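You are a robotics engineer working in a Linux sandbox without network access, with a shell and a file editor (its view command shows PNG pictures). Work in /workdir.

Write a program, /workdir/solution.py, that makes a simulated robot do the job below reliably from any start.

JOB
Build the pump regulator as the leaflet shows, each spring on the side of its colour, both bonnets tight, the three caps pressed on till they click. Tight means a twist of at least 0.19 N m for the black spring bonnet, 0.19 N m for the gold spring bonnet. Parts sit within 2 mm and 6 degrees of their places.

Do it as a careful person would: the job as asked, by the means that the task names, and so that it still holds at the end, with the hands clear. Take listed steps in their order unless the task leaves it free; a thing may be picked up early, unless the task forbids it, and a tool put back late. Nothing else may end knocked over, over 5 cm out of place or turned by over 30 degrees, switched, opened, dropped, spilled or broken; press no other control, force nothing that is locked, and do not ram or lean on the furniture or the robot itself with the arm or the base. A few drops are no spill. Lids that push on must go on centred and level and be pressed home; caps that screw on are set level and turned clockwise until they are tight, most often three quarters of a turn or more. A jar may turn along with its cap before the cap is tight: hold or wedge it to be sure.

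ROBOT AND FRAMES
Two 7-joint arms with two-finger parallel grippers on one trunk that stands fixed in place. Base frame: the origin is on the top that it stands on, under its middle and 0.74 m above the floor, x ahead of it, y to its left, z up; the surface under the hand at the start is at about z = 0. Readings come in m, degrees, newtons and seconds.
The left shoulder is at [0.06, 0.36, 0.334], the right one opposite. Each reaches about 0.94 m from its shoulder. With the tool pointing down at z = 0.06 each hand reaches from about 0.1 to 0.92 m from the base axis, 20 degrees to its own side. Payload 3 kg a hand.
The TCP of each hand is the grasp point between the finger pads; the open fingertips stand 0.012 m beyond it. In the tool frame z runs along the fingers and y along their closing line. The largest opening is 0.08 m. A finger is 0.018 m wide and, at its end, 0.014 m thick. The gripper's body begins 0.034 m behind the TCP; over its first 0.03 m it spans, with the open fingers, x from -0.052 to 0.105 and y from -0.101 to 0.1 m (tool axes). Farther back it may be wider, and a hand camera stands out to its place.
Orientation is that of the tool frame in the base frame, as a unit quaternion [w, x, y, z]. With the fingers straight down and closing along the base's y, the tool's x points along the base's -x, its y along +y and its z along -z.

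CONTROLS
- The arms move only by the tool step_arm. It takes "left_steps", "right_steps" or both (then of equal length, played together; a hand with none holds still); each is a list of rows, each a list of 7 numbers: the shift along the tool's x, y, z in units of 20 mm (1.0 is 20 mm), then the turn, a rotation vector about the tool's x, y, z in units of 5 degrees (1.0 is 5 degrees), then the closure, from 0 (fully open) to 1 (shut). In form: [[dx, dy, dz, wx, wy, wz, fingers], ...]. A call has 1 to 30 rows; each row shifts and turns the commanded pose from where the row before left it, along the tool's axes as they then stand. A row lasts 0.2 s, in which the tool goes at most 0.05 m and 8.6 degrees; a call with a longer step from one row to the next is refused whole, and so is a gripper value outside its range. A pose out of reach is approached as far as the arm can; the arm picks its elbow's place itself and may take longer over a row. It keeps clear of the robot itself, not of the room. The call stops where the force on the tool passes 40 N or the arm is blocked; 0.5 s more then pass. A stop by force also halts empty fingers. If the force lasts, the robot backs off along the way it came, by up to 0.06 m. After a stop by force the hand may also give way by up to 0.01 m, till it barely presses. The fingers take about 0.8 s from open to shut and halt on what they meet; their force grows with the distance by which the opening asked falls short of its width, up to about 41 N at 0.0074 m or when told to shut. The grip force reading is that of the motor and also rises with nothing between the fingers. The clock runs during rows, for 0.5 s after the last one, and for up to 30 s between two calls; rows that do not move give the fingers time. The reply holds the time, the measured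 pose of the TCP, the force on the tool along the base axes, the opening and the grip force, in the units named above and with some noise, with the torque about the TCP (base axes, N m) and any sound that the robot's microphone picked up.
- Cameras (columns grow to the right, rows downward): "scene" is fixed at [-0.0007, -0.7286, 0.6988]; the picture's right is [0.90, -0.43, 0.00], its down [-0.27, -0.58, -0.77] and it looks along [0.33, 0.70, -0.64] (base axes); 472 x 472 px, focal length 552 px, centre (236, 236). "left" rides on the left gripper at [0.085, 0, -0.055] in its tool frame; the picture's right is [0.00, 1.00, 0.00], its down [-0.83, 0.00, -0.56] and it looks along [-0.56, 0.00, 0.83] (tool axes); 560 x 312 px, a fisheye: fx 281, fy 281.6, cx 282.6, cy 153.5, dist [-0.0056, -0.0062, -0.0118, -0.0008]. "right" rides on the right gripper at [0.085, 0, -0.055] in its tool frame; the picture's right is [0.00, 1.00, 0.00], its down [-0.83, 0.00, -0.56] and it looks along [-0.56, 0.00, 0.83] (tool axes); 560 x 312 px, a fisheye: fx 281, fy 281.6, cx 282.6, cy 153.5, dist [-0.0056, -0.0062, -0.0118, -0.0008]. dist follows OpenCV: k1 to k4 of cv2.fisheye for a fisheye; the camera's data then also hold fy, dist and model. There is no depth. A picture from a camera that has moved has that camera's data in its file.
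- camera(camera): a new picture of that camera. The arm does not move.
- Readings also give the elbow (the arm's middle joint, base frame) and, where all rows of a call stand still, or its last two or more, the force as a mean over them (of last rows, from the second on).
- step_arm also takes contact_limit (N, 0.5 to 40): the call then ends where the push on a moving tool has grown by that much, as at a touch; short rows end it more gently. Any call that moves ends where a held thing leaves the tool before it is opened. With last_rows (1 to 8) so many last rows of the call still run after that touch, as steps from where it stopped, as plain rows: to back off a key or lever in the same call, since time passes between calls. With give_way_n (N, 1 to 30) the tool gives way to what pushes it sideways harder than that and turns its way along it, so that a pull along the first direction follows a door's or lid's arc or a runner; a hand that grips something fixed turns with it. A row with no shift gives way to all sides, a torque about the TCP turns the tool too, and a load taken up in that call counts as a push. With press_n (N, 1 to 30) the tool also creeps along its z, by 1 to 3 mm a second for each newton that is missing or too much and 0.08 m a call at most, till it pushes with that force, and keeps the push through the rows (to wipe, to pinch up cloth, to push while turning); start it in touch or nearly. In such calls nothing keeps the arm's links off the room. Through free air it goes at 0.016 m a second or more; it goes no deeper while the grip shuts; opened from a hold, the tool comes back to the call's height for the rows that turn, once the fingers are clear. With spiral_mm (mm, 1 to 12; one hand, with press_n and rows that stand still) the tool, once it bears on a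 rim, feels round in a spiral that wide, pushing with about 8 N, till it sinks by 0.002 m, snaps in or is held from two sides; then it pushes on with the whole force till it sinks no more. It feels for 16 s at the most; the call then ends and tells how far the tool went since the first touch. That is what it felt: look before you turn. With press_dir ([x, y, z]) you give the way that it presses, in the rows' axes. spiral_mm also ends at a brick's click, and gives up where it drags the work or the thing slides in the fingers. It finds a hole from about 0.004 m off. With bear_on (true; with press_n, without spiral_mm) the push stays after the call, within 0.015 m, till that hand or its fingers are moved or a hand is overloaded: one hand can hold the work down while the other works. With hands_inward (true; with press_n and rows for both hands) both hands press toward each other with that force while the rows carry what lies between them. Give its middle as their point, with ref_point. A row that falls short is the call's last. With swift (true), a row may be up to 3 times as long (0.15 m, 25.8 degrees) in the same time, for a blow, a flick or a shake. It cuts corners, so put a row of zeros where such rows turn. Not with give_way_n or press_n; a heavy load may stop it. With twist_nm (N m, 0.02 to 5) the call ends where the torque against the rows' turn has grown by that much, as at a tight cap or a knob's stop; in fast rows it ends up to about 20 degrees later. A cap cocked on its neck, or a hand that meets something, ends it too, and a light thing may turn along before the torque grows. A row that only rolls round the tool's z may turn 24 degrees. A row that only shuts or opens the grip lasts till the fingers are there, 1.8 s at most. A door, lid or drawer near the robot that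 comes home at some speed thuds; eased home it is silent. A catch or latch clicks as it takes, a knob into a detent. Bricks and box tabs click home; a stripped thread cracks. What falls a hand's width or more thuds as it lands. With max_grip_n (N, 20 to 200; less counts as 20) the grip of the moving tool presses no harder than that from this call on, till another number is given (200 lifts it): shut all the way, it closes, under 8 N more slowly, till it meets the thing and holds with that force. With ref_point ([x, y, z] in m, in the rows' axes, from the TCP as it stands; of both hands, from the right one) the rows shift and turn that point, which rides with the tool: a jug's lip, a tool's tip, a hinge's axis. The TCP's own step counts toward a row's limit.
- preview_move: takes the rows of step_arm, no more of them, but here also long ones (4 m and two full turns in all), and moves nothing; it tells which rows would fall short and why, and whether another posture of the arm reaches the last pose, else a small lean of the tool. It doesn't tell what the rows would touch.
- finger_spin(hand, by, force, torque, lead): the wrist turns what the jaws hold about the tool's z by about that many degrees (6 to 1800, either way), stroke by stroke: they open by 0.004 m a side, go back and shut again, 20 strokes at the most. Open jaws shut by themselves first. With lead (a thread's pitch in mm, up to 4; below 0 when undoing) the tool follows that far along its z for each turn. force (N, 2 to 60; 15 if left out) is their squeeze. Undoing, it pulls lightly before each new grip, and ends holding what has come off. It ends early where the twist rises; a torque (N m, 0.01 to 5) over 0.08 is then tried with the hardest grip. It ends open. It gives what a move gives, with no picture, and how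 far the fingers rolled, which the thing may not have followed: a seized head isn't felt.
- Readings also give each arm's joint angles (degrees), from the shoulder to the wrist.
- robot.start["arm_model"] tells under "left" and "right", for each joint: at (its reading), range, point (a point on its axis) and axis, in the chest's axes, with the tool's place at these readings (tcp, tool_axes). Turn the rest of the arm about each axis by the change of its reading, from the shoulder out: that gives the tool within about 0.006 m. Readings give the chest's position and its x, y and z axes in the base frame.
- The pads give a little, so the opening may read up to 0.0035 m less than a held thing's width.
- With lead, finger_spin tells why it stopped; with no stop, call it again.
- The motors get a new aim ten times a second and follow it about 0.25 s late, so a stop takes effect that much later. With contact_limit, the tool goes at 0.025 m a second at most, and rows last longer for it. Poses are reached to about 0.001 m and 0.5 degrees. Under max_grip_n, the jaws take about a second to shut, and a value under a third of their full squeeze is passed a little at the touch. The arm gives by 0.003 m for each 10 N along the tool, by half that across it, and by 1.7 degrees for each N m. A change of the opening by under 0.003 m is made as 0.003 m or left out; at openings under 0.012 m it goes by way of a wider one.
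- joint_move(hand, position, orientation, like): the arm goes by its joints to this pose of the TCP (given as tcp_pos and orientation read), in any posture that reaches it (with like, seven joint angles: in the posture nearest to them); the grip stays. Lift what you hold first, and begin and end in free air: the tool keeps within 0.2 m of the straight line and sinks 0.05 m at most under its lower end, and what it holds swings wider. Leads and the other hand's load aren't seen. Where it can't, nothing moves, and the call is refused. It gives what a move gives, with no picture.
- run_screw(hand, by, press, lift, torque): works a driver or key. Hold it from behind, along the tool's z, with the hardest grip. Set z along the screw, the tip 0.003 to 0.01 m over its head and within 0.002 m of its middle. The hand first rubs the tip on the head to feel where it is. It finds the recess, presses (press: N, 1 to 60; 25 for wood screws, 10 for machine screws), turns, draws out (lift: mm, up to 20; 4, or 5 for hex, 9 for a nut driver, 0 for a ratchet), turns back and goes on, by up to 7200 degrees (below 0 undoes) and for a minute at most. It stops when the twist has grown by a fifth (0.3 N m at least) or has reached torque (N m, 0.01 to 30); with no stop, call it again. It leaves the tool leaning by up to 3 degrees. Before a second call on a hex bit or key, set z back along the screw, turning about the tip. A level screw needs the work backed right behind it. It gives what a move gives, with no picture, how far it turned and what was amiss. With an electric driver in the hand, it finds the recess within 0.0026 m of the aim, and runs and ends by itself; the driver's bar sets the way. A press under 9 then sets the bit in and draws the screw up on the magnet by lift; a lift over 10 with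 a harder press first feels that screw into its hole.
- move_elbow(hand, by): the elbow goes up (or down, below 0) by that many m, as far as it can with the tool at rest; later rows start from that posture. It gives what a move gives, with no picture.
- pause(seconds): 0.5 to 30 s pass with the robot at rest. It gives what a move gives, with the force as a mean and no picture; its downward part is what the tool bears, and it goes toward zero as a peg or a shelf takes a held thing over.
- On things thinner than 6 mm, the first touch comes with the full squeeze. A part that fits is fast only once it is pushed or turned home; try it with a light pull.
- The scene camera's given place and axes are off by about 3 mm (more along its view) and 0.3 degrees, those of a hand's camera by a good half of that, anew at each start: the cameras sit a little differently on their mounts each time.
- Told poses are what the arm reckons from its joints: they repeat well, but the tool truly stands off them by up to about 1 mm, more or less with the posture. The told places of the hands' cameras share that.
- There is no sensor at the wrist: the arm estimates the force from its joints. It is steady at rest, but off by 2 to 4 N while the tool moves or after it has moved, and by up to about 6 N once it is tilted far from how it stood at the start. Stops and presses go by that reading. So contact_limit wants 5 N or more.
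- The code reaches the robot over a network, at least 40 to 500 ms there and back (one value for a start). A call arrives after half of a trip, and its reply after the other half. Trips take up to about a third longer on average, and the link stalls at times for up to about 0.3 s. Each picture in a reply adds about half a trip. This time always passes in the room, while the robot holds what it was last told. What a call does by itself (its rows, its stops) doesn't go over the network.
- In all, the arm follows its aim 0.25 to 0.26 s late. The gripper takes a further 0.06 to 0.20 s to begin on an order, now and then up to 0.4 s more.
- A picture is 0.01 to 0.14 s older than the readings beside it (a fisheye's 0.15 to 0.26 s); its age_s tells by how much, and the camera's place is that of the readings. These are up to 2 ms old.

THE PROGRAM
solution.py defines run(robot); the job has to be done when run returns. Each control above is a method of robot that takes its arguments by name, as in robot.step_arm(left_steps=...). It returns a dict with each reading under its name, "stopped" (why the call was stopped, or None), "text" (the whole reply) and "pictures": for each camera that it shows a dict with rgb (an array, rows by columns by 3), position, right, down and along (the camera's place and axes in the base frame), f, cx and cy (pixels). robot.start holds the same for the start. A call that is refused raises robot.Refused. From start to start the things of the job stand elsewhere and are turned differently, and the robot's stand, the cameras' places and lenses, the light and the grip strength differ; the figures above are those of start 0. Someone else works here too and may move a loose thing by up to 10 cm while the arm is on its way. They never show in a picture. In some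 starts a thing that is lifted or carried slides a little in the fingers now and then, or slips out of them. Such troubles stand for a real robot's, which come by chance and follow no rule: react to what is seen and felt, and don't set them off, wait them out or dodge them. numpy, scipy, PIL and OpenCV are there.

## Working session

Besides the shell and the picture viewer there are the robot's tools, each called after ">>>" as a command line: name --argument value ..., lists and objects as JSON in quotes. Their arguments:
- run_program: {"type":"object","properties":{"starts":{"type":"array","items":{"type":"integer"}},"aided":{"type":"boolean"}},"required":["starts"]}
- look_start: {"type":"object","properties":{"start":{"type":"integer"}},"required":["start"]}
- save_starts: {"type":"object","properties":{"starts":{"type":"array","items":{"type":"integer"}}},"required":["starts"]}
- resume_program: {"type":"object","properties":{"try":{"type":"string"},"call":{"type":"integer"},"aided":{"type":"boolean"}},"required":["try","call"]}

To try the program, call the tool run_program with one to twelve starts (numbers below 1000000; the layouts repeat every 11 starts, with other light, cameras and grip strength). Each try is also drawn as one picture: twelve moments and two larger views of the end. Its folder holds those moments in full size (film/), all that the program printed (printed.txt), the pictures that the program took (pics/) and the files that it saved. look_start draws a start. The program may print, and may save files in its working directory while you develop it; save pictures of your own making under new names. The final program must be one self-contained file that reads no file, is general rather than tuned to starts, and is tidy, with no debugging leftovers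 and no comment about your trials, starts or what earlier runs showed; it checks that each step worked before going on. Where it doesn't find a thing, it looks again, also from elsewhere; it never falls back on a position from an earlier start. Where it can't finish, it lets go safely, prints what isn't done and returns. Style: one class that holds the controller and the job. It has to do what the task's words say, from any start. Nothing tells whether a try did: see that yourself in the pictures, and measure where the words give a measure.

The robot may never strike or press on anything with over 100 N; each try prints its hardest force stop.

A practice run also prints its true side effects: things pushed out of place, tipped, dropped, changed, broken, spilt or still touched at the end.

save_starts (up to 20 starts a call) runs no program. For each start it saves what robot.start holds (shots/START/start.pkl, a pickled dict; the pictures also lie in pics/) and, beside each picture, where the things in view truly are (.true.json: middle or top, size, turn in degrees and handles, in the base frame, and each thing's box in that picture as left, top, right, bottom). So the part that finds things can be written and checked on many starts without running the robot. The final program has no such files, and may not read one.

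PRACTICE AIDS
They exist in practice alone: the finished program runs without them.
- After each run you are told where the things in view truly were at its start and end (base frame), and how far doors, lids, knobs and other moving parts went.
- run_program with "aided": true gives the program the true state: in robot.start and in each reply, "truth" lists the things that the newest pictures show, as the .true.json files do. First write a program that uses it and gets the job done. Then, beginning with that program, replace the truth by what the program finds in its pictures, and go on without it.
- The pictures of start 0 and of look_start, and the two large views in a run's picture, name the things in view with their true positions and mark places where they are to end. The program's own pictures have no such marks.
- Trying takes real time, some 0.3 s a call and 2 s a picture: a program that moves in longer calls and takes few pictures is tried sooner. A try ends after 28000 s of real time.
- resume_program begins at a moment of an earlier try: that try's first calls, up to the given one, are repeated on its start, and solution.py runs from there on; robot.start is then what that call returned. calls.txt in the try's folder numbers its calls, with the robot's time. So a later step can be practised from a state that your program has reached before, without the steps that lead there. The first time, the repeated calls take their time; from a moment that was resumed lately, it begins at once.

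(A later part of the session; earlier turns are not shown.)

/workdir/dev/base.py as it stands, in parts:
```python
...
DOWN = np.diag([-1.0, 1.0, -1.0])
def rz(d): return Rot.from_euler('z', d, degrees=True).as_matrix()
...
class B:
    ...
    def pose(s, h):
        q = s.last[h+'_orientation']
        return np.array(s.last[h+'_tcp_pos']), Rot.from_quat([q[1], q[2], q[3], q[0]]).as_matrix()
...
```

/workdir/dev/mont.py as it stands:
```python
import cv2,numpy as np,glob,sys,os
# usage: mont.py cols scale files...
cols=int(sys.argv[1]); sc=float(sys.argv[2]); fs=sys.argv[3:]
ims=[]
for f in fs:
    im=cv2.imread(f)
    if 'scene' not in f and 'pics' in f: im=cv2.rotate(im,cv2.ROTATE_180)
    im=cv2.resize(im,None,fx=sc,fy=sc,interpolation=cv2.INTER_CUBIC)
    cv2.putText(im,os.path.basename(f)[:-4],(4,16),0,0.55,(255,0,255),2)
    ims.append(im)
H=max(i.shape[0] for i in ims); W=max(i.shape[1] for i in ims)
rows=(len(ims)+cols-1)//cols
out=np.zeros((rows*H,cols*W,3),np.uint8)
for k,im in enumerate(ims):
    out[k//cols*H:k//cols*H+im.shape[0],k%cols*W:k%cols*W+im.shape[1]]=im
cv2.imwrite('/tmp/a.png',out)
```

>>> run_program --starts '[4]'

```text
start 4: the program ran to its end; ended at 58 s after 46 calls; force stops 1, the hardest at 40 N; side effects: none; picture: runs/007_start4/film.png
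truly, at the start (base frame, m): pressure spool middle [0.203, -0.002, 0.033], turned -90.0 degrees; spring seat middle [0.303, 0.368, 0.008], turned 18.0 degrees; red regulator spring middle [0.146, 0.07, 0.018], turned 13.0 degrees; spring guide middle [0.268, 0.166, 0.011], turned 136.0 degrees; flow spool middle [0.237, 0.241, 0.027], turned -42.0 degrees; spring seat middle [0.428, -0.083, 0.008], turned -8.0 degrees; green regulator spring middle [0.192, 0.132, 0.018], turned 108.0 degrees; spring guide middle [0.363, 0.429, 0.011], turned 151.0 degrees; damping jet middle [0.227, -0.154, 0.009], turned 170.0 degrees; black spring bonnet middle [0.34, -0.022, 0.017], turned -7.0 degrees; red tamper cap middle [0.307, 0.252, 0.009], turned -89.0 degrees; gold spring bonnet middle [0.158, 0.222, 0.019], turned 137.0 degrees; green tamper cap middle [0.212, 0.082, 0.009], turned -112.0 degrees; jet cap middle [0.139, -0.071, 0.012], turned 41.0 degrees; regulator leaflet middle [0.567, 0.161, 0.133], turned -90.0 degrees; left spool carrier middle [0.203, -0.052, 0.009], turned -90.0 degrees
truly, at the end (base frame, m): pressure spool middle [0.203, -0.002, 0.033], turned -90.0 degrees; spring seat middle [0.303, 0.368, 0.008], turned 18.0 degrees; red regulator spring middle [0.146, 0.07, 0.018], turned 13.0 degrees; spring guide middle [0.268, 0.166, 0.011], turned 136.0 degrees; flow spool middle [0.237, 0.241, 0.027], turned -42.0 degrees; spring seat middle [0.428, -0.083, 0.008], turned -8.0 degrees; green regulator spring middle [0.192, 0.132, 0.018], turned 108.0 degrees; spring guide middle [0.363, 0.429, 0.011], turned 151.0 degrees; damping jet middle [0.227, -0.154, 0.009], turned 170.0 degrees; black spring bonnet middle [0.34, -0.022, 0.017], turned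 -7.0 degrees; red tamper cap middle [0.307, 0.252, 0.009], turned -89.0 degrees; gold spring bonnet middle [0.158, 0.222, 0.019], turned 137.0 degrees; green tamper cap middle [0.212, 0.082, 0.009], turned -112.0 degrees; jet cap middle [0.139, -0.071, 0.012], turned 41.0 degrees; left spool carrier middle [0.203, -0.052, 0.009], turned -90.0 degrees; regulator leaflet middle [0.567, 0.161, 0.133], turned -90.0 degrees
.  0. ] at [ 331.6 -121.    12.4] [0.   0.   0.11] F [-0.3, -2.2, 0.4] w 0.0799 0.0 1.4 None
[0 0 3] 2 0 moved [-0.5 -0.1  2.5] at [ 331.1 -121.1   14.9] [0.   0.   0.11] F [-0.6, -2.4, -2.2] w 0.0799 0.1 1.0 None
[0 0 0] 10 0 moved [ 0.1 -0.1 -2.5] at [ 331.2 -121.2   12.4] [0.   0.   0.11] F [-1.1, -2.3, -0.9] w 0.0799 0.1 1.1 stopped in row 3 (right hand): the force on the tool passed its limit at 40 N (the readings are from after the stop); the commanded pose is now the measured one
t: 49.0
left_tcp_pos: [0.3503, 0.4998, 0.3501]
left_orientation: [0.001, 0.001, 1.0, 0.0]
left_contact_force: [0.4, -0.7, -0.6]
left_mean force: [0.34, -0.64, -0.45]
left_torque: [0.09, -0.23, 0.02]
left_grip_width: 0.0799
left_grasp_force: 0.0
left_joint angles: [-16.0, -43.1, -8.6, 154.3, -6.3, 68.6, -20.0]
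left_elbow: [-0.094, 0.3289, 0.6201]
right_tcp_pos: [0.3312, -0.1212, 0.0124]
right_orientation: [0.0, -0.001, 1.0, 0.0]
right_contact_force: [-1.1, -2.3, -0.9]
right_mean force: [-0.84, -2.69, -0.37]
right_torque: [0.15, -0.22, 0.04]
right_grip_width: 0.0799
right_grasp_force: 0.1
right_joint angles: [38.6, 20.2, 0.4, 159.0, -9.4, 0.8, 48.3]
right_elbow: [0.205, -0.2429, 0.602]
right joints allow a turn about the tool's z of: [130.0, -300.0]
chest position: [0.0, -0.0001, 0.334]
chest axes: [[1.0, 0.0, 0.0], [0.0, 1.0, 0.0], [0.0, 0.0, 1.0]]
stops so far: 1, the hardest at 40 N
stopped in row 3 (right hand): the force on the tool passed its limit at 40 N (the readings are from after the stop); the commanded pose is now the measured one
[ 0  0 20] 2 0 moved [ 0.2 -0.5 20.1] at [ 331.4 -121.7   32.5] [0.   0.   0.11] F [-0.2, -2.7, -1.4] w 0.0799 0.1 1.0 None
[0 0 0] 1 0 moved [0.1 0.1 0. ] at [ 331.5 -121.6   32.5] [0.   0.   0.11] F [-0.2, -2.8, -1.4] w 0.04 0.0 1.2 None
[0 0 0] 1 0 moved [-0.1  0.   0. ] at [ 331.4 -121.6   32.5] [0.   0.   0.11] F [-0.2, -2.8, -1.4] w 0.04 0.0 0.8 None
[0 0 0] 1 0 moved [0.1 0.  0. ] at [ 331.5 -121.6   32.5] [0.   0.   0.11] F [-0.2, -2.8, -1.4] w 0.0359 0.1 1.3 None
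[0 0 0] 1 0 moved [-0.1  0.   0. ] at [ 331.4 -121.6   32.5] [0.   0.   0.11] F [-0.3, -2.8, -1.5] w 0.0159 0.1 1.0 None
[0 0 0] 1 0 moved [0.1 0.  0. ] at [ 331.5 -121.6   32.5] [0.   0.   0.11] F [-0.2, -2.8, -1.5] w 0.0081 0.0 1.0 None
[0 0 0] 1 0 moved [0. 0. 0.] at [ 331.5 -121.6   32.5] [0.   0.   0.11] F [-0.2, -2.8, -1.5] w 0.0 25.6 1.0 None
[0 0 0] 1 0 moved [ 0.   0.  -0.1] at [ 331.5 -121.6   32.4] [0.   0.   0.11] F [-0.2, -2.8, -1.5] w 0.0799 0.0 1.4 None
```

```bash
cd /workdir; cat runs/007_start4/printed.txt | cut -c1-260 | sed 's/  */ /g' | head -36
```

```text
go left [0.35 0.5 0.35] err [ 0. -0.1 0.1] 0.11 F [0.8, -1.1, -0.5] w 0.0799 None [] t 2.1
go right [ 0.33 -0.12 0.2 ] err [-0.2 0. 0.1] 0.16 F [0.5, -1.2, 1.9] w 0.0799 None [] t 4.3
[0 0 0] 1 3 moved [0.3 0.2 0.1] at [ 330.1 -119.8 200.2] [0. 0. 0.11] F [0.4, -1.1, 1.9] w 0.0799 0.1 1.4 None
[ 0 0 -50] 5 0 moved [ 0. 0.3 -49.9] at [ 330.1 -119.5 150.3] [0. 0. 0.11] F [-0.1, 0.1, -0.3] w 0.0799 0.0 1.6 None
[0 0 0] 1 3 moved [0. 0.1 0.3] at [ 330.1 -119.4 150.6] [0. 0. 0.11] F [-0.1, 0.1, -0.4] w 0.0799 0.1 1.4 None
[0.2 0. 0. ] 1 0 moved [0. 0. 0.] at [ 330.1 -119.4 150.6] [0. 0. 0.11] F [-0.1, 0.1, -0.4] w 0.0799 0.2 0.8 None
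[0.2 0. 0. ] 1 0 moved [0. 0. 0.] at [ 330.1 -119.4 150.6] [0. 0. 0.11] F [-0.1, 0.1, -0.5] w 0.0799 0.1 0.8 None
[0.2 0. 0. ] 1 0 moved [ 0.7 -1.1 -0.1] at [ 330.8 -120.5 150.5] [0. 0. 0.11] F [0.0, -0.2, -0.2] w 0.0799 0.1 0.8 None
[-0.3 0. 0. ] 1 0 moved [-0.1 0.1 -0.1] at [ 330.7 -120.4 150.4] [0. 0. 0.11] F [0.0, -0.2, -0.2] w 0.0799 0.0 0.8 None
[-0.3 0. 0. ] 1 0 moved [-0.6 0.6 0.1] at [ 330.1 -119.8 150.5] [0. 0. 0.11] F [0.8, -0.8, 0.1] w 0.0799 0.1 0.8 None
[0. 0.3 0. ] 1 0 moved [0. 0. 0.] at [ 330.1 -119.8 150.5] [0. 0. 0.11] F [0.8, -0.8, 0.1] w 0.0799 0.0 0.8 None
[0. 0.3 0. ] 1 0 moved [0. 0. 0.] at [ 330.1 -119.8 150.5] [0. 0. 0.11] F [0.8, -0.8, 0.2] w 0.0799 0.1 0.8 None
[ 0. -0.5 0. ] 1 0 moved [0. 0. 0.] at [ 330.1 -119.8 150.5] [0. 0. 0.11] F [0.8, -0.8, 0.1] w 0.0799 0.1 0.8 None
[ 0. -0.5 0. ] 1 0 moved [0. 0. 0.] at [ 330.1 -119.8 150.5] [0. 0. 0.11] F [0.8, -0.9, 0.2] w 0.0799 0.0 0.7 None
[1 0 0] 1 0 moved [ 0.5 -0.8 -0.4] at [ 330.6 -120.6 150.1] [0. 0. 0.11] F [0.8, -0.6, -0.3] w 0.0799 0.1 0.8 None
[-1 0 0] 1 0 moved [0. 0. 0.] at [ 330.6 -120.6 150.1] [0. 0. 0.11] F [0.7, -0.6, -0.2] w 0.0799 0.0 0.8 None
[ 0 0 -5] 2 0 moved [ 0.3 0.2 -4.5] at [ 330.9 -120.4 145.6] [0. 0. 0.11] F [-0.3, -1.9, 0.8] w 0.0799 0.0 1.0 None
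[ 0 0 -5] 2 0 moved [-0.5 -0.1 -4.9] at [ 330.4 -120.5 140.7] [0. 0. 0.11] F [0.3, -1.9, 0.7] w 0.0799 0.1 1.0 None
[ 0 0 -5] 2 0 moved [ 0.3 0.1 -5.3] at [ 330.7 -120.4 135.4] [0. 0. 0.11] F [0.6, -2.3, -0.7] w 0.0799 0.0 1.0 None
[ 0 0 -5] 2 0 moved [-0.4 0. -4.9] at [ 330.3 -120.4 130.5] [0. 0. 0.11] F [0.7, -2.1, -0.7] w 0.0799 0.1 1.0 None
[ 0.3 -0.3 -2. ] 2 0 moved [ 0. 0. -2.1] at [ 330.3 -120.4 128.4] [0. 0. 0.11] F [0.8, -1.8, -0.1] w 0.0799 0.2 1.0 None
[ 0.3 -0.3 -2. ] 2 0 moved [-0.1 -0.3 -2.2] at [ 330.2 -120.7 126.2] [0. 0. 0.11] F [0.6, -1.5, -0.3] w 0.0799 0.1 1.0 None
[ 0.3 -0.3 -2. ] 2 0 moved [ 0.9 -0.7 -1.8] at [ 331.1 -121.4 124.4] [0. 0. 0.11] F [-0.3, -0.9, 0.6] w 0.0799 0.1 1.0 None
[ 0.3 -0.3 -2. ] 2 0 moved [ 0. 0.2 -2.3] at [ 331.1 -121.2 122.1] [0. 0. 0.11] F [-0.9, -0.1, 0.6] w 0.0799 0.0 1.0 None
[0 0 5] 2 0 moved [ 0. -0.1 5.4] at [ 331.1 -121.3 127.5] [0. 0. 0.11] F [-2.3, -0.1, 0.4] w 0.0799 0.0 1.0 None
[0 0 5] 2 0 moved [-0.2 -0.1 4.7] at [ 330.9 -121.4 132.2] [0. 0. 0.11] F [-2.0, 0.5, 0.1] w 0.0799 0.1 1.0 None
[0 0 5] 2 0 moved [ 0.2 -0.1 5.3] at [ 331.1 -121.5 137.5] [0. 0. 0.11] F [-1.7, -0.6, -0.3] w 0.0799 0.0 1.0 None
[ 0 0 -110] 10 0 moved [ -0.5 0.1 -110.3] at [ 330.6 -121.4 27.2] [0. 0. 0.11] F [0.7, -2.3, 1.2] w 0.0799 0.0 2.6 None
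[ 0 0 -30] 15 0 moved [ 0.8 0.3 -15. ] at [ 331.4 -121.1 12.2] [0. 0. 0.11] F [0.7, -3.1, 0.5] w 0.0799 0.0 2.5 stopped in row 10 (right hand): the force on the tool changed by as much as was asked; the commanded pose now lies on the row's line, as
t: 33.5
[0 0 0] 1 3 moved [0. 0.1 0. ] at [ 331.4 -121. 12.2] [0. 0. 0.11] F [0.8, -3.1, 0.3] w 0.0799 0.1 1.4 None
[ 0 0 10] 2 0 moved [-0.8 0.1 10.1] at [ 330.6 -120.9 22.3] [0. 0. 0.11] F [0.9, -3.8, -0.5] w 0.0799 0.1 1.0 None
[ 0 0 -30] 15 0 moved [ 0.8 0.1 -10. ] at [ 331.4 -120.8 12.3] [0. 0. 0.11] F [0.6, -2.0, -0.7] w 0.0799 0.1 2.1 stopped in row 8 (right hand): the force on the tool changed by as much as was asked; the commanded pose now lies on the row's line, as
t: 38.0
[0 0 0] 1 3 moved [ 0.1 0. -0.1] at [ 331.5 -120.8 12.2] [0. 0. 0.11] F [0.6, -2.0, -0.7] w 0.0799 0.1 1.4 None
[ 0 0 10] 2 0 moved [-0.8 -0.1 9.9] at [ 330.7 -120.9 22.1] [0. 0. 0.11] F [-0.3, -1.9, -1.9] w 0.0799 0.1 1.0 None
```

```bash
cd /workdir; cat dev/base.py > solution.py; cat >> solution.py <<'EOF'
import json
def run(robot):
    b = B(robot)
    T = {}
    def note(r):
        for t in r['truth']: T[(t['name'], tuple(t['centre']))] = t
    note(robot.start)
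    def path(h, pts):
        rows = []
        p0, R0 = b.pose(h)
        for x, y, z, yaw in pts:
            p1, R1 = np.array([x, y, z]), rz(yaw) @ DOWN
            w = Rot.from_matrix(R0.T @ R1).as_rotvec()
            n = max(1, int(np.ceil(max(np.linalg.norm(p1-p0)/0.048, np.degrees(np.linalg.norm(w))/8.4))))
            for i in range(n):
                R = R0 @ Rot.from_rotvec(w*i/n).as_matrix()
                rows.append([float(v) for v in list(R.T @ (p1-p0)/n/0.02) + list(np.degrees(w)/n/5) + [0]])
            p0, R0 = p1, R1
        for i in range(0, len(rows), 30):
            b.last = robot.step_arm(**{h+'_steps': rows[i:i+30]})
        print(h, pts[-1], (b.pose(h)[0]-p0)*1000, b.last[h+'_joint angles'], b.last['stopped'], b.last['t'])
    first = 'left' if abs(b.pose('left')[0][1]) > abs(b.pose('right')[0][1]) else 'right'
    order = [first, 'right' if first == 'left' else 'left']
    for h in order:
        s = 1 if h == 'left' else -1
        p = b.pose(h)[0]
        path(h, [(p[0], p[1], 0.36, 0), (0.45, s*0.45, 0.36, 0), (0.25, s*0.76, 0.38, 0)])
    for h in order:
        s = 1 if h == 'left' else -1
        for pts in ([(0.39, s*0.55, 0.3, 0), (0.39, s*0.40, 0.27, 0)], [(0.36, s*0.12, 0.27, 0)], [(0.36, s*0.12, 0.27, -s*90), (0.36, s*0.12, 0.27, -s*179)], [(0.40, s*0.40, 0.27, -s*179)]):
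            path(h, pts); note(robot.camera(camera=h))
        path(h, [(0.4, s*0.55, 0.33, -s*90), (0.25, s*0.76, 0.38, 0)])
    note(robot.camera(camera='scene'))
    json.dump(list(T.values()), open('truth.json', 'w'))
EOF
```

```text
(no output)
```

>>> run_program --starts '[11,12,13]' --aided true

```text
start 11: the program ran to its end; ended at 46 s after 21 calls; force stops 0; side effects: none; picture: runs/008_start11/film.png
truly, at the start (base frame, m): pressure spool middle [0.358, -0.251, 0.033], turned -116.0 degrees; red regulator spring middle [0.407, -0.116, 0.018], turned -119.0 degrees; spring guide middle [0.38, -0.009, 0.011], turned 116.0 degrees; flow spool middle [0.124, 0.191, 0.027], turned -9.0 degrees; spring seat middle [0.384, -0.433, 0.008], turned -42.0 degrees; green regulator spring middle [0.345, 0.261, 0.018], turned -58.0 degrees; spring guide middle [0.511, 0.268, 0.011], turned -91.0 degrees; black spring bonnet middle [0.281, -0.265, 0.018], turned -162.0 degrees; red tamper cap middle [0.283, 0.082, 0.009], turned 28.0 degrees; gold spring bonnet middle [0.208, 0.021, 0.019], turned 168.0 degrees; green tamper cap middle [0.257, -0.073, 0.009], turned -119.0 degrees; jet cap middle [0.304, 0.132, 0.012], turned 30.0 degrees; left spool carrier middle [0.336, -0.296, 0.009], turned -116.0 degrees; regulator leaflet middle [0.578, -0.131, 0.133], turned -92.0 degrees
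truly, at the end (base frame, m): pressure spool middle [0.358, -0.251, 0.033], turned -116.0 degrees; spring seat middle [0.068, -0.114, 0.008], turned -164.0 degrees; red regulator spring middle [0.407, -0.116, 0.018], turned -119.0 degrees; spring guide middle [0.38, -0.009, 0.011], turned 116.0 degrees; flow spool middle [0.124, 0.191, 0.027], turned -9.0 degrees; spring seat middle [0.384, -0.433, 0.008], turned -42.0 degrees; green regulator spring middle [0.345, 0.261, 0.018], turned -58.0 degrees; spring guide middle [0.511, 0.268, 0.011], turned -91.0 degrees; damping jet middle [0.087, -0.01, 0.009], turned 144.0 degrees; black spring bonnet middle [0.281, -0.265, 0.018], turned -162.0 degrees; red tamper cap middle [0.283, 0.082, 0.009], turned 28.0 degrees; gold spring bonnet middle [0.208, 0.021, 0.019], turned 168.0 degrees; green tamper cap middle [0.257, -0.073, 0.009], turned -119.0 degrees; jet cap middle [0.304, 0.132, 0.012], turned 30.0 degrees; valve coil middle [0.363, -0.96, 0.022], turned -90.0 degrees
right (0.25, -0.76, 0.38, 0) [ 1.4 -0.3  0.5] [-19.9, -26.5, -39.2, 132.1, -17.4, 69.8, -49.9] None 4.1
left (0.25, 0.76, 0.38, 0) [ 1.6 -0.2  0.5] [-14.0, -28.8, -43.9, 131.8, -20.7, 71.0, -47.1] None 9.3
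right (0.39, -0.4, 0.27, 0) [-0.7 -0.6 -0.8] [-2.3, -35.0, -5.0, 161.7, -3.5, 53.1, -4.3] None 12.7
right (0.36, -0.12, 0.27, 0) [-0.9 -0.1 -0.4] [16.7, -25.6, 22.3, 152.8, 11.8, 52.2, 29.9] None 14.8
right (0.36, -0.12, 0.27, 179) [ 0.6  0.5 -0.7] [47.3, -24.2, -8.8, 153.4, -4.3, 50.4, -137.7] None 20.1
right (0.4, -0.4, 0.27, 179) [-2.  -0.7  1.2] [24.7, -38.5, -32.4, 159.3, -23.5, 56.7, -167.0] None 22.4
right (0.25, -0.76, 0.38, 0) [-0.6  0.4  0.8] [-27.6, -24.4, -32.8, 132.4, -14.0, 69.1, -53.0] None 27.7
left (0.39, 0.4, 0.27, 0) [-1.3 -0.4 -0.2] [3.0, -35.5, -10.2, 161.7, -7.7, 53.7, -0.7] None 30.4
left (0.36, 0.12, 0.27, 0) [-0.6  0.   1. ] [22.2, -25.1, 16.7, 153.0, 8.7, 51.7, 32.0] None 32.5
left (0.36, 0.12, 0.27, -179) [ 0.   0.3 -0.2] [53.6, -25.0, -15.3, 153.4, -7.5, 50.8, -134.8] None 37.9
left (0.4, 0.4, 0.27, -179) [ 0.4 -0.1  0.8] [29.8, -40.1, -37.4, 158.8, -27.3, 57.7, -164.4] None 39.9
left (0.25, 0.76, 0.38, 0) [-0.4 -0.8  1.8] [-23.6, -25.7, -36.0, 132.3, -16.1, 69.7, -50.7] None 45.2

start 12: the program ran to its end; ended at 49 s after 21 calls; force stops 0; side effects: none; picture: runs/008_start12/film.png
truly, at the start (base frame, m): pressure spool middle [0.254, -0.275, 0.033], turned -102.0 degrees; spring guide middle [0.137, -0.095, 0.011], turned -70.0 degrees; flow spool middle [0.385, -0.065, 0.027], turned 112.0 degrees; spring seat middle [0.371, -0.368, 0.008], turned 28.0 degrees; green regulator spring middle [0.311, 0.34, 0.018], turned -76.0 degrees; spring guide middle [0.249, -0.165, 0.011], turned -31.0 degrees; damping jet middle [0.222, -0.125, 0.009], turned -103.0 degrees; black spring bonnet middle [0.485, -0.312, 0.017], turned -33.0 degrees; gold spring bonnet middle [0.245, -0.017, 0.019], turned 78.0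 degrees; green tamper cap middle [0.102, -0.209, 0.009], turned 111.0 degrees; jet cap middle [0.165, 0.067, 0.012], turned -22.0 degrees; regulator leaflet middle [0.534, -0.001, 0.133], turned -92.0 degrees; left spool carrier middle [0.243, -0.324, 0.009], turned -102.0 degrees
truly, at the end (base frame, m): pressure spool middle [0.254, -0.275, 0.033], turned -102.0 degrees; spring seat middle [0.089, 0.244, 0.008], turned 95.0 degrees; red regulator spring middle [0.09, -0.102, 0.018], turned -136.0 degrees; spring guide middle [0.137, -0.095, 0.011], turned -70.0 degrees; flow spool middle [0.385, -0.065, 0.027], turned 112.0 degrees; spring seat middle [0.371, -0.368, 0.008], turned 28.0 degrees; green regulator spring middle [0.311, 0.34, 0.018], turned -76.0 degrees; spring guide middle [0.249, -0.165, 0.011], turned -31.0 degrees; damping jet middle [0.222, -0.125, 0.009], turned -103.0 degrees; black spring bonnet middle [0.485, -0.312, 0.017], turned -33.0 degrees; gold spring bonnet middle [0.245, -0.017, 0.019], turned 78.0 degrees; green tamper cap middle [0.102, -0.209, 0.009], turned 111.0 degrees; jet cap middle [0.165, 0.067, 0.012], turned -22.0 degrees; valve coil middle [0.364, -0.96, 0.022], turned -90.0 degrees
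right (0.25, -0.76, 0.38, 0) [1.3 0.2 0.1] [-20.3, -26.4, -38.9, 132.2, -17.3, 69.8, -50.0] None 4.0
left (0.25, 0.76, 0.38, 0) [ 0.8 -0.3  0.2] [-3.2, -35.2, -51.8, 131.3, -28.0, 74.1, -41.1] None 9.4
right (0.39, -0.4, 0.27, 0) [-0.7 -0.3  0.4] [-2.5, -35.1, -4.7, 161.6, -3.3, 53.5, -4.3] None 12.9
right (0.36, -0.12, 0.27, 0) [-0.3  0.5  0.1] [16.5, -25.8, 22.5, 152.9, 11.9, 51.9, 29.5] None 15.3
right (0.36, -0.12, 0.27, 179) [ 0.  -0.7 -0.8] [47.0, -24.4, -8.7, 153.5, -4.2, 50.6, -137.2] None 20.9
right (0.4, -0.4, 0.27, 179) [-0.1 -0.5  1.3] [25.0, -38.0, -32.6, 158.9, -23.2, 56.7, -167.4] None 23.4
right (0.25, -0.76, 0.38, 0) [0.4 0.2 0.2] [-27.6, -24.5, -32.9, 132.7, -13.9, 68.6, -53.1] None 29.0
left (0.39, 0.4, 0.27, 0) [-0.8  0.2 -0.2] [12.9, -37.1, -20.7, 161.4, -15.1, 54.7, 4.9] None 32.5
left (0.36, 0.12, 0.27, 0) [-1.1  0.1 -0.9] [32.6, -24.0, 6.3, 153.2, 3.2, 51.1, 36.6] None 34.9
left (0.36, 0.12, 0.27, -179) [0.9 0.9 0.5] [64.1, -26.6, -26.0, 153.0, -13.9, 51.9, -130.1] None 40.5
left (0.4, 0.4, 0.27, -179) [-1.4 -1.   0.1] [38.2, -45.0, -45.2, 158.3, -34.7, 61.6, -157.8] None 43.1
left (0.25, 0.76, 0.38, 0) [1.6 1.  0.6] [-14.0, -28.8, -44.0, 131.8, -20.7, 70.8, -46.9] None 48.6

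start 13: the program ran to its end; ended at 44 s after 21 calls; force stops 0; side effects: none; picture: runs/008_start13/film.png
truly, at the start (base frame, m): pressure spool middle [0.23, -0.06, 0.033], turned -90.0 degrees; spring seat middle [0.088, 0.141, 0.008], turned 130.0 degrees; red regulator spring middle [0.285, -0.186, 0.018], turned -39.0 degrees; spring guide middle [0.425, -0.199, 0.011], turned 77.0 degrees; flow spool middle [0.084, 0.208, 0.027], turned -162.0 degrees; spring seat middle [0.205, 0.194, 0.008], turned -112.0 degrees; green regulator spring middle [0.198, 0.535, 0.018], turned 116.0 degrees; spring guide middle [0.382, 0.195, 0.011], turned 126.0 degrees; damping jet middle [0.263, 0.042, 0.009], turned 145.0 degrees; black spring bonnet middle [0.328, -0.052, 0.017], turned -137.0 degrees; red tamper cap middle [0.023, 0.205, 0.009], turned 101.0 degrees; gold spring bonnet middle [0.411, 0.423, 0.019], turned -17.0 degrees; green tamper cap middle [0.256, 0.193, 0.009], turned 107.0 degrees; jet cap middle [0.133, 0.244, 0.012], turned -94.0 degrees; regulator leaflet middle [0.564, 0.136, 0.133], turned -92.0 degrees; left spool carrier middle [0.23, -0.11, 0.009], turned -90.0 degrees
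truly, at the end (base frame, m): pressure spool middle [0.23, -0.06, 0.033], turned -90.0 degrees; spring seat middle [0.088, 0.141, 0.008], turned 130.0 degrees; red regulator spring middle [0.285, -0.186, 0.018], turned -39.0 degrees; spring guide middle [0.425, -0.199, 0.011], turned 77.0 degrees; flow spool middle [0.084, 0.208, 0.027], turned -162.0 degrees; spring seat middle [0.205, 0.194, 0.008], turned -112.0 degrees; green regulator spring middle [0.198, 0.535, 0.018], turned 116.0 degrees; spring guide middle [0.382, 0.195, 0.011], turned 126.0 degrees; damping jet middle [0.263, 0.042, 0.009], turned 145.0 degrees; black spring bonnet middle [0.328, -0.052, 0.017], turned -137.0 degrees; red tamper cap middle [0.023, 0.205, 0.009], turned 101.0 degrees; gold spring bonnet middle [0.411, 0.423, 0.019], turned -17.0 degrees; green tamper cap middle [0.256, 0.193, 0.009], turned 107.0 degrees; jet cap middle [0.133, 0.244, 0.012], turned -94.0 degrees; valve coil middle [0.364, -0.76, 0.022], turned -90.0 degrees; valve coil middle [0.364, -0.835, 0.022], turned -90.0 degrees
left (0.25, 0.76, 0.38, 0) [-0.7  0.3  0. ] [-25.3, -24.9, -34.9, 132.3, -14.8, 69.3, -52.2] None 3.0
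right (0.25, -0.76, 0.38, 0) [ 1.1 -0.8 -0.1] [-3.5, -34.7, -51.7, 131.2, -27.7, 73.9, -41.4] None 7.7
left (0.39, 0.4, 0.27, 0) [ 0.9 -0.4 -0.1] [-6.0, -34.6, -0.7, 161.4, -0.8, 53.2, -6.0] None 10.4
left (0.36, 0.12, 0.27, 0) [-0.4  0.5  1.4] [12.9, -26.8, 25.9, 152.9, 14.2, 52.4, 27.6] None 12.6
left (0.36, 0.12, 0.27, -179) [0.3 0.  0.6] [44.3, -24.4, -6.0, 153.4, -2.5, 50.5, -138.9] None 17.8
left (0.4, 0.4, 0.27, -179) [-1.5  0.8  0.6] [21.6, -37.0, -29.4, 159.3, -20.5, 56.0, -169.7] None 19.9
left (0.25, 0.76, 0.38, 0) [-2.6 -2.2  2.6] [-31.1, -24.6, -30.0, 133.1, -12.6, 68.4, -53.8] None 25.2
right (0.39, -0.4, 0.27, 0) [-1.  -0.7  0.3] [12.0, -37.0, -20.0, 161.3, -14.5, 54.8, 4.3] None 28.5
right (0.36, -0.12, 0.27, 0) [0.1 0.7 0.5] [33.1, -24.0, 5.8, 153.0, 2.8, 51.0, 36.7] None 30.6
right (0.36, -0.12, 0.27, 179) [ 0.5 -0.3  0.6] [62.9, -26.4, -24.7, 153.1, -13.2, 51.8, -130.6] None 35.9
right (0.4, -0.4, 0.27, 179) [-2.8 -0.7 -0.1] [37.5, -44.8, -44.8, 158.4, -34.1, 61.7, -158.6] None 38.1
right (0.25, -0.76, 0.38, 0) [-0.7  1.5  0.8] [-14.9, -29.3, -43.3, 132.4, -20.5, 70.8, -47.0] None 43.4
```

```bash
cd /workdir; ls runs/008_start12; python3 dev/mont.py 3 1.15 $(ls runs/008_start12/pics/*.png | grep -v /000_ )
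```

```text
calls.txt
film
film.png
pics
printed.txt
solution.py
truth.json
```

View /tmp/a.png

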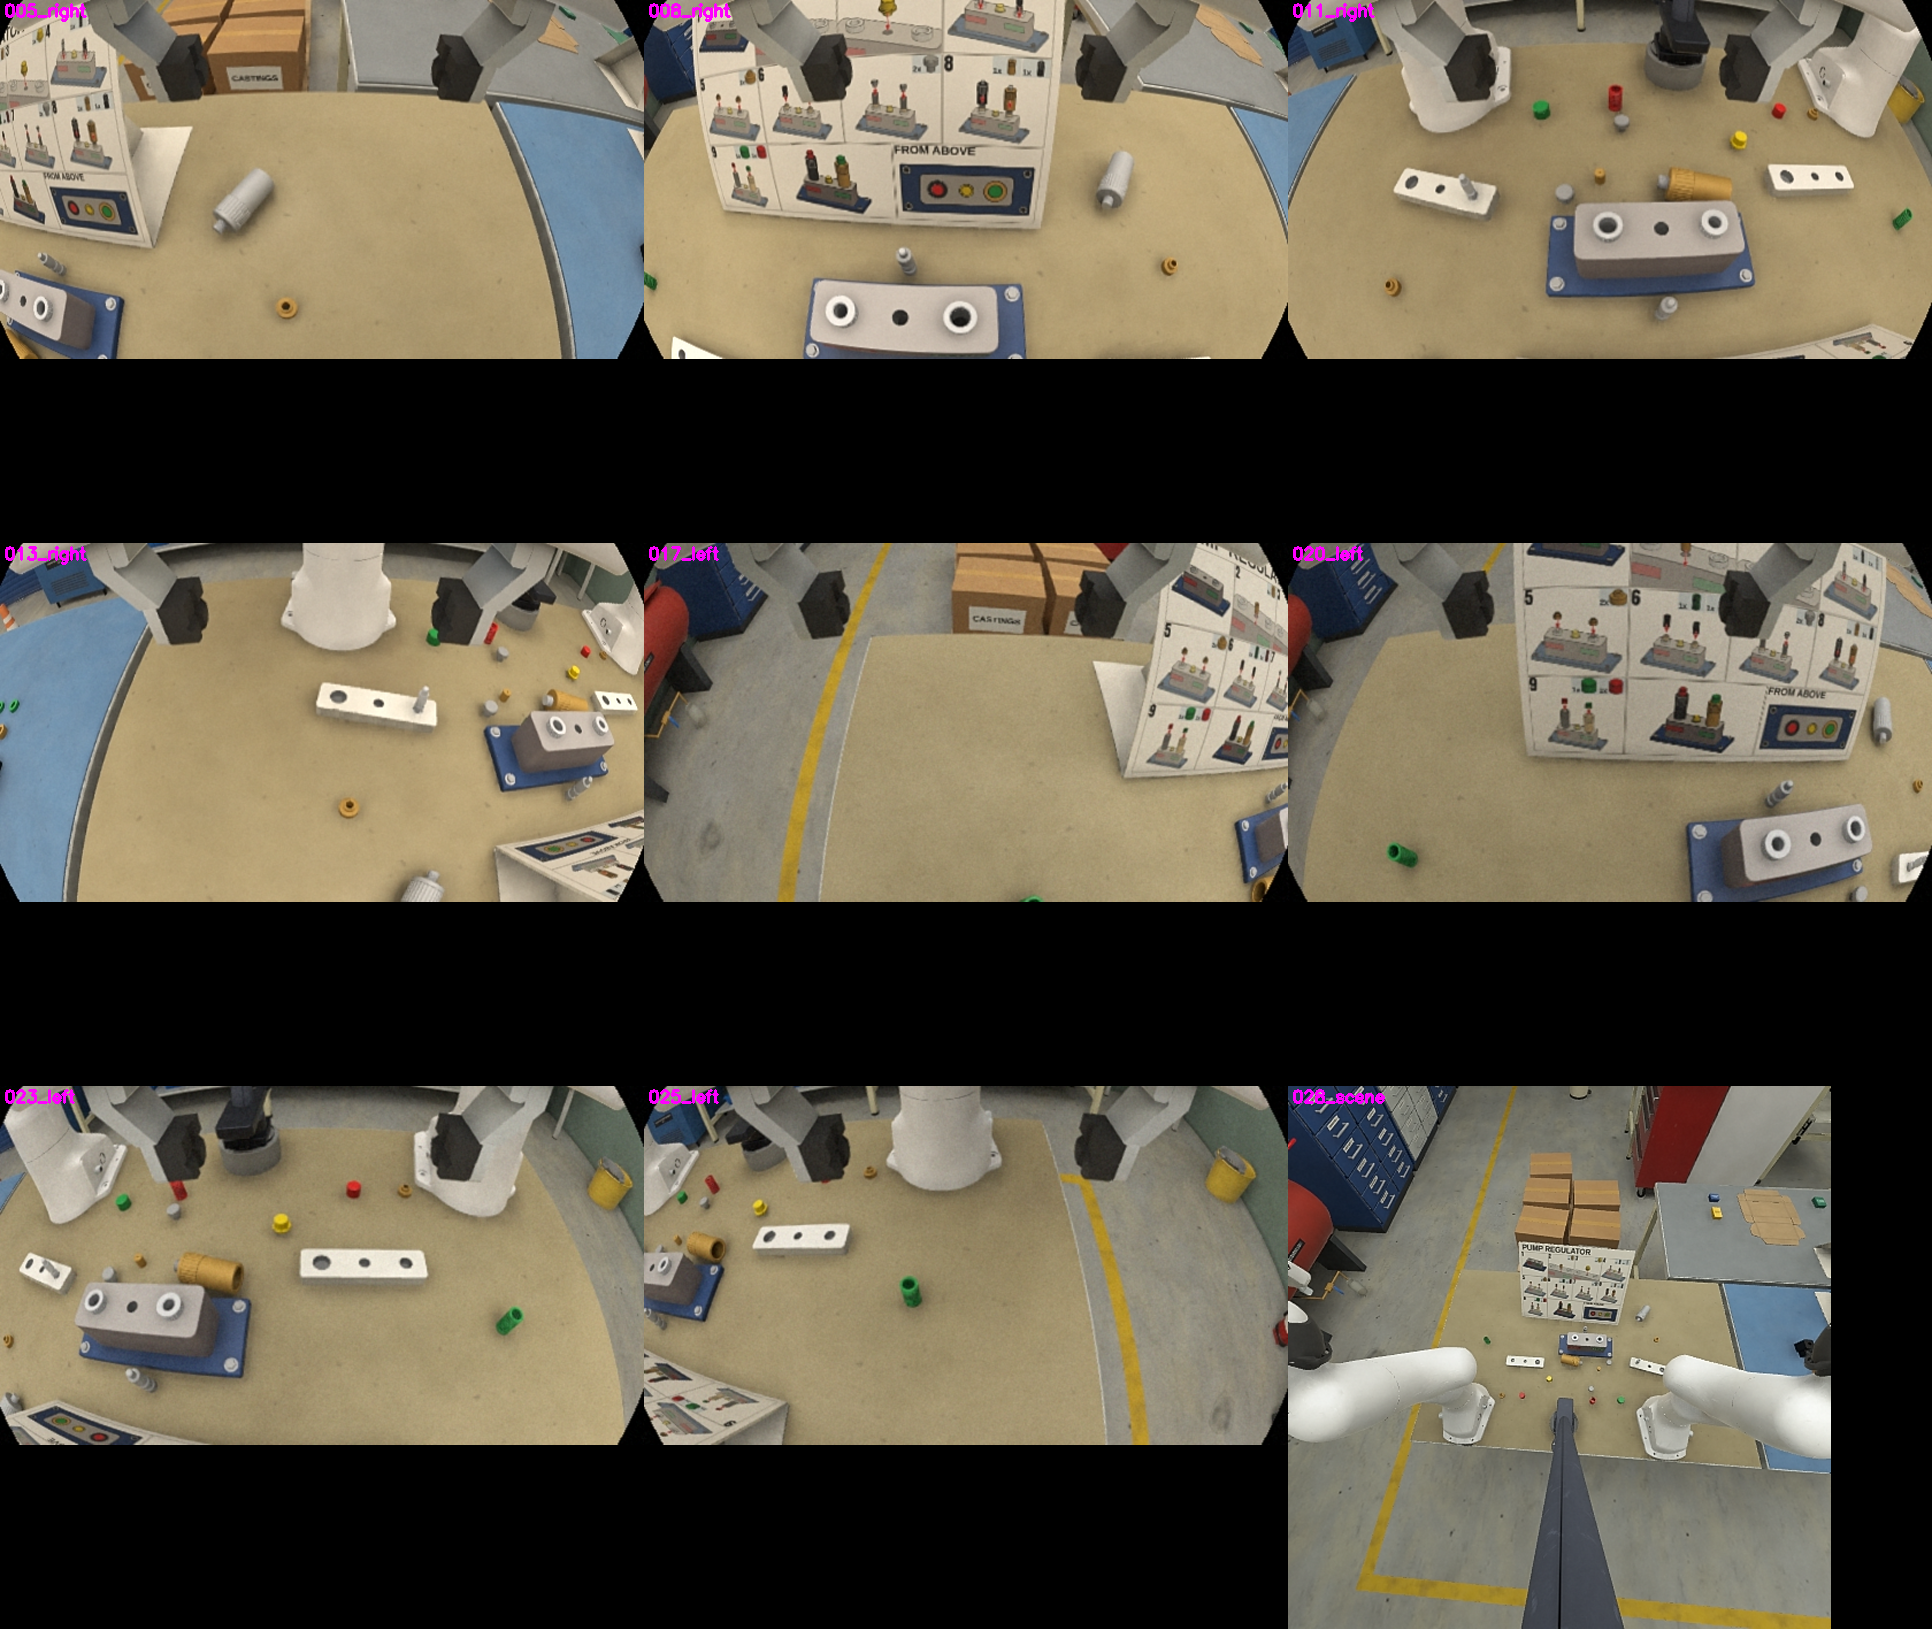

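```bash
cd /workdir; python3 - <<'EOF'
s=open('solution.py').read()
i=s.index("    for h in order:\n        s = 1 if h == 'left' else -1\n        for pts")
s=s[:i]+'''    ys = []
    for h in order:
        s = 1 if h == 'left' else -1
        for k, pts in enumerate(([(0.39, s*0.55, 0.3, 0), (0.39, s*0.42, 0.27, 0)], [(0.36, s*0.12, 0.27, 0)], [(0.26, s*0.1, 0.27, -s*90)], [(0.34, s*0.12, 0.27, -s*179)], [(0.40, s*0.42, 0.27, -s*179)])):
            path(h, pts); r = robot.camera(camera=h); note(r)
        path(h, [(0.4, s*0.55, 0.33, -s*90), (0.25, s*0.76, 0.38, 0)] ) if h == order[0] else None
        if h == order[0]: continue
    import cv2
    json.dump(list(T.values()), open('truth.json', 'w'))
'''
s=s.replace("        print(h, pts[-1]","        if 0: print(h, pts[-1]")
open('solution.py','w').write(s)
EOF
```

```text
(no output)
```

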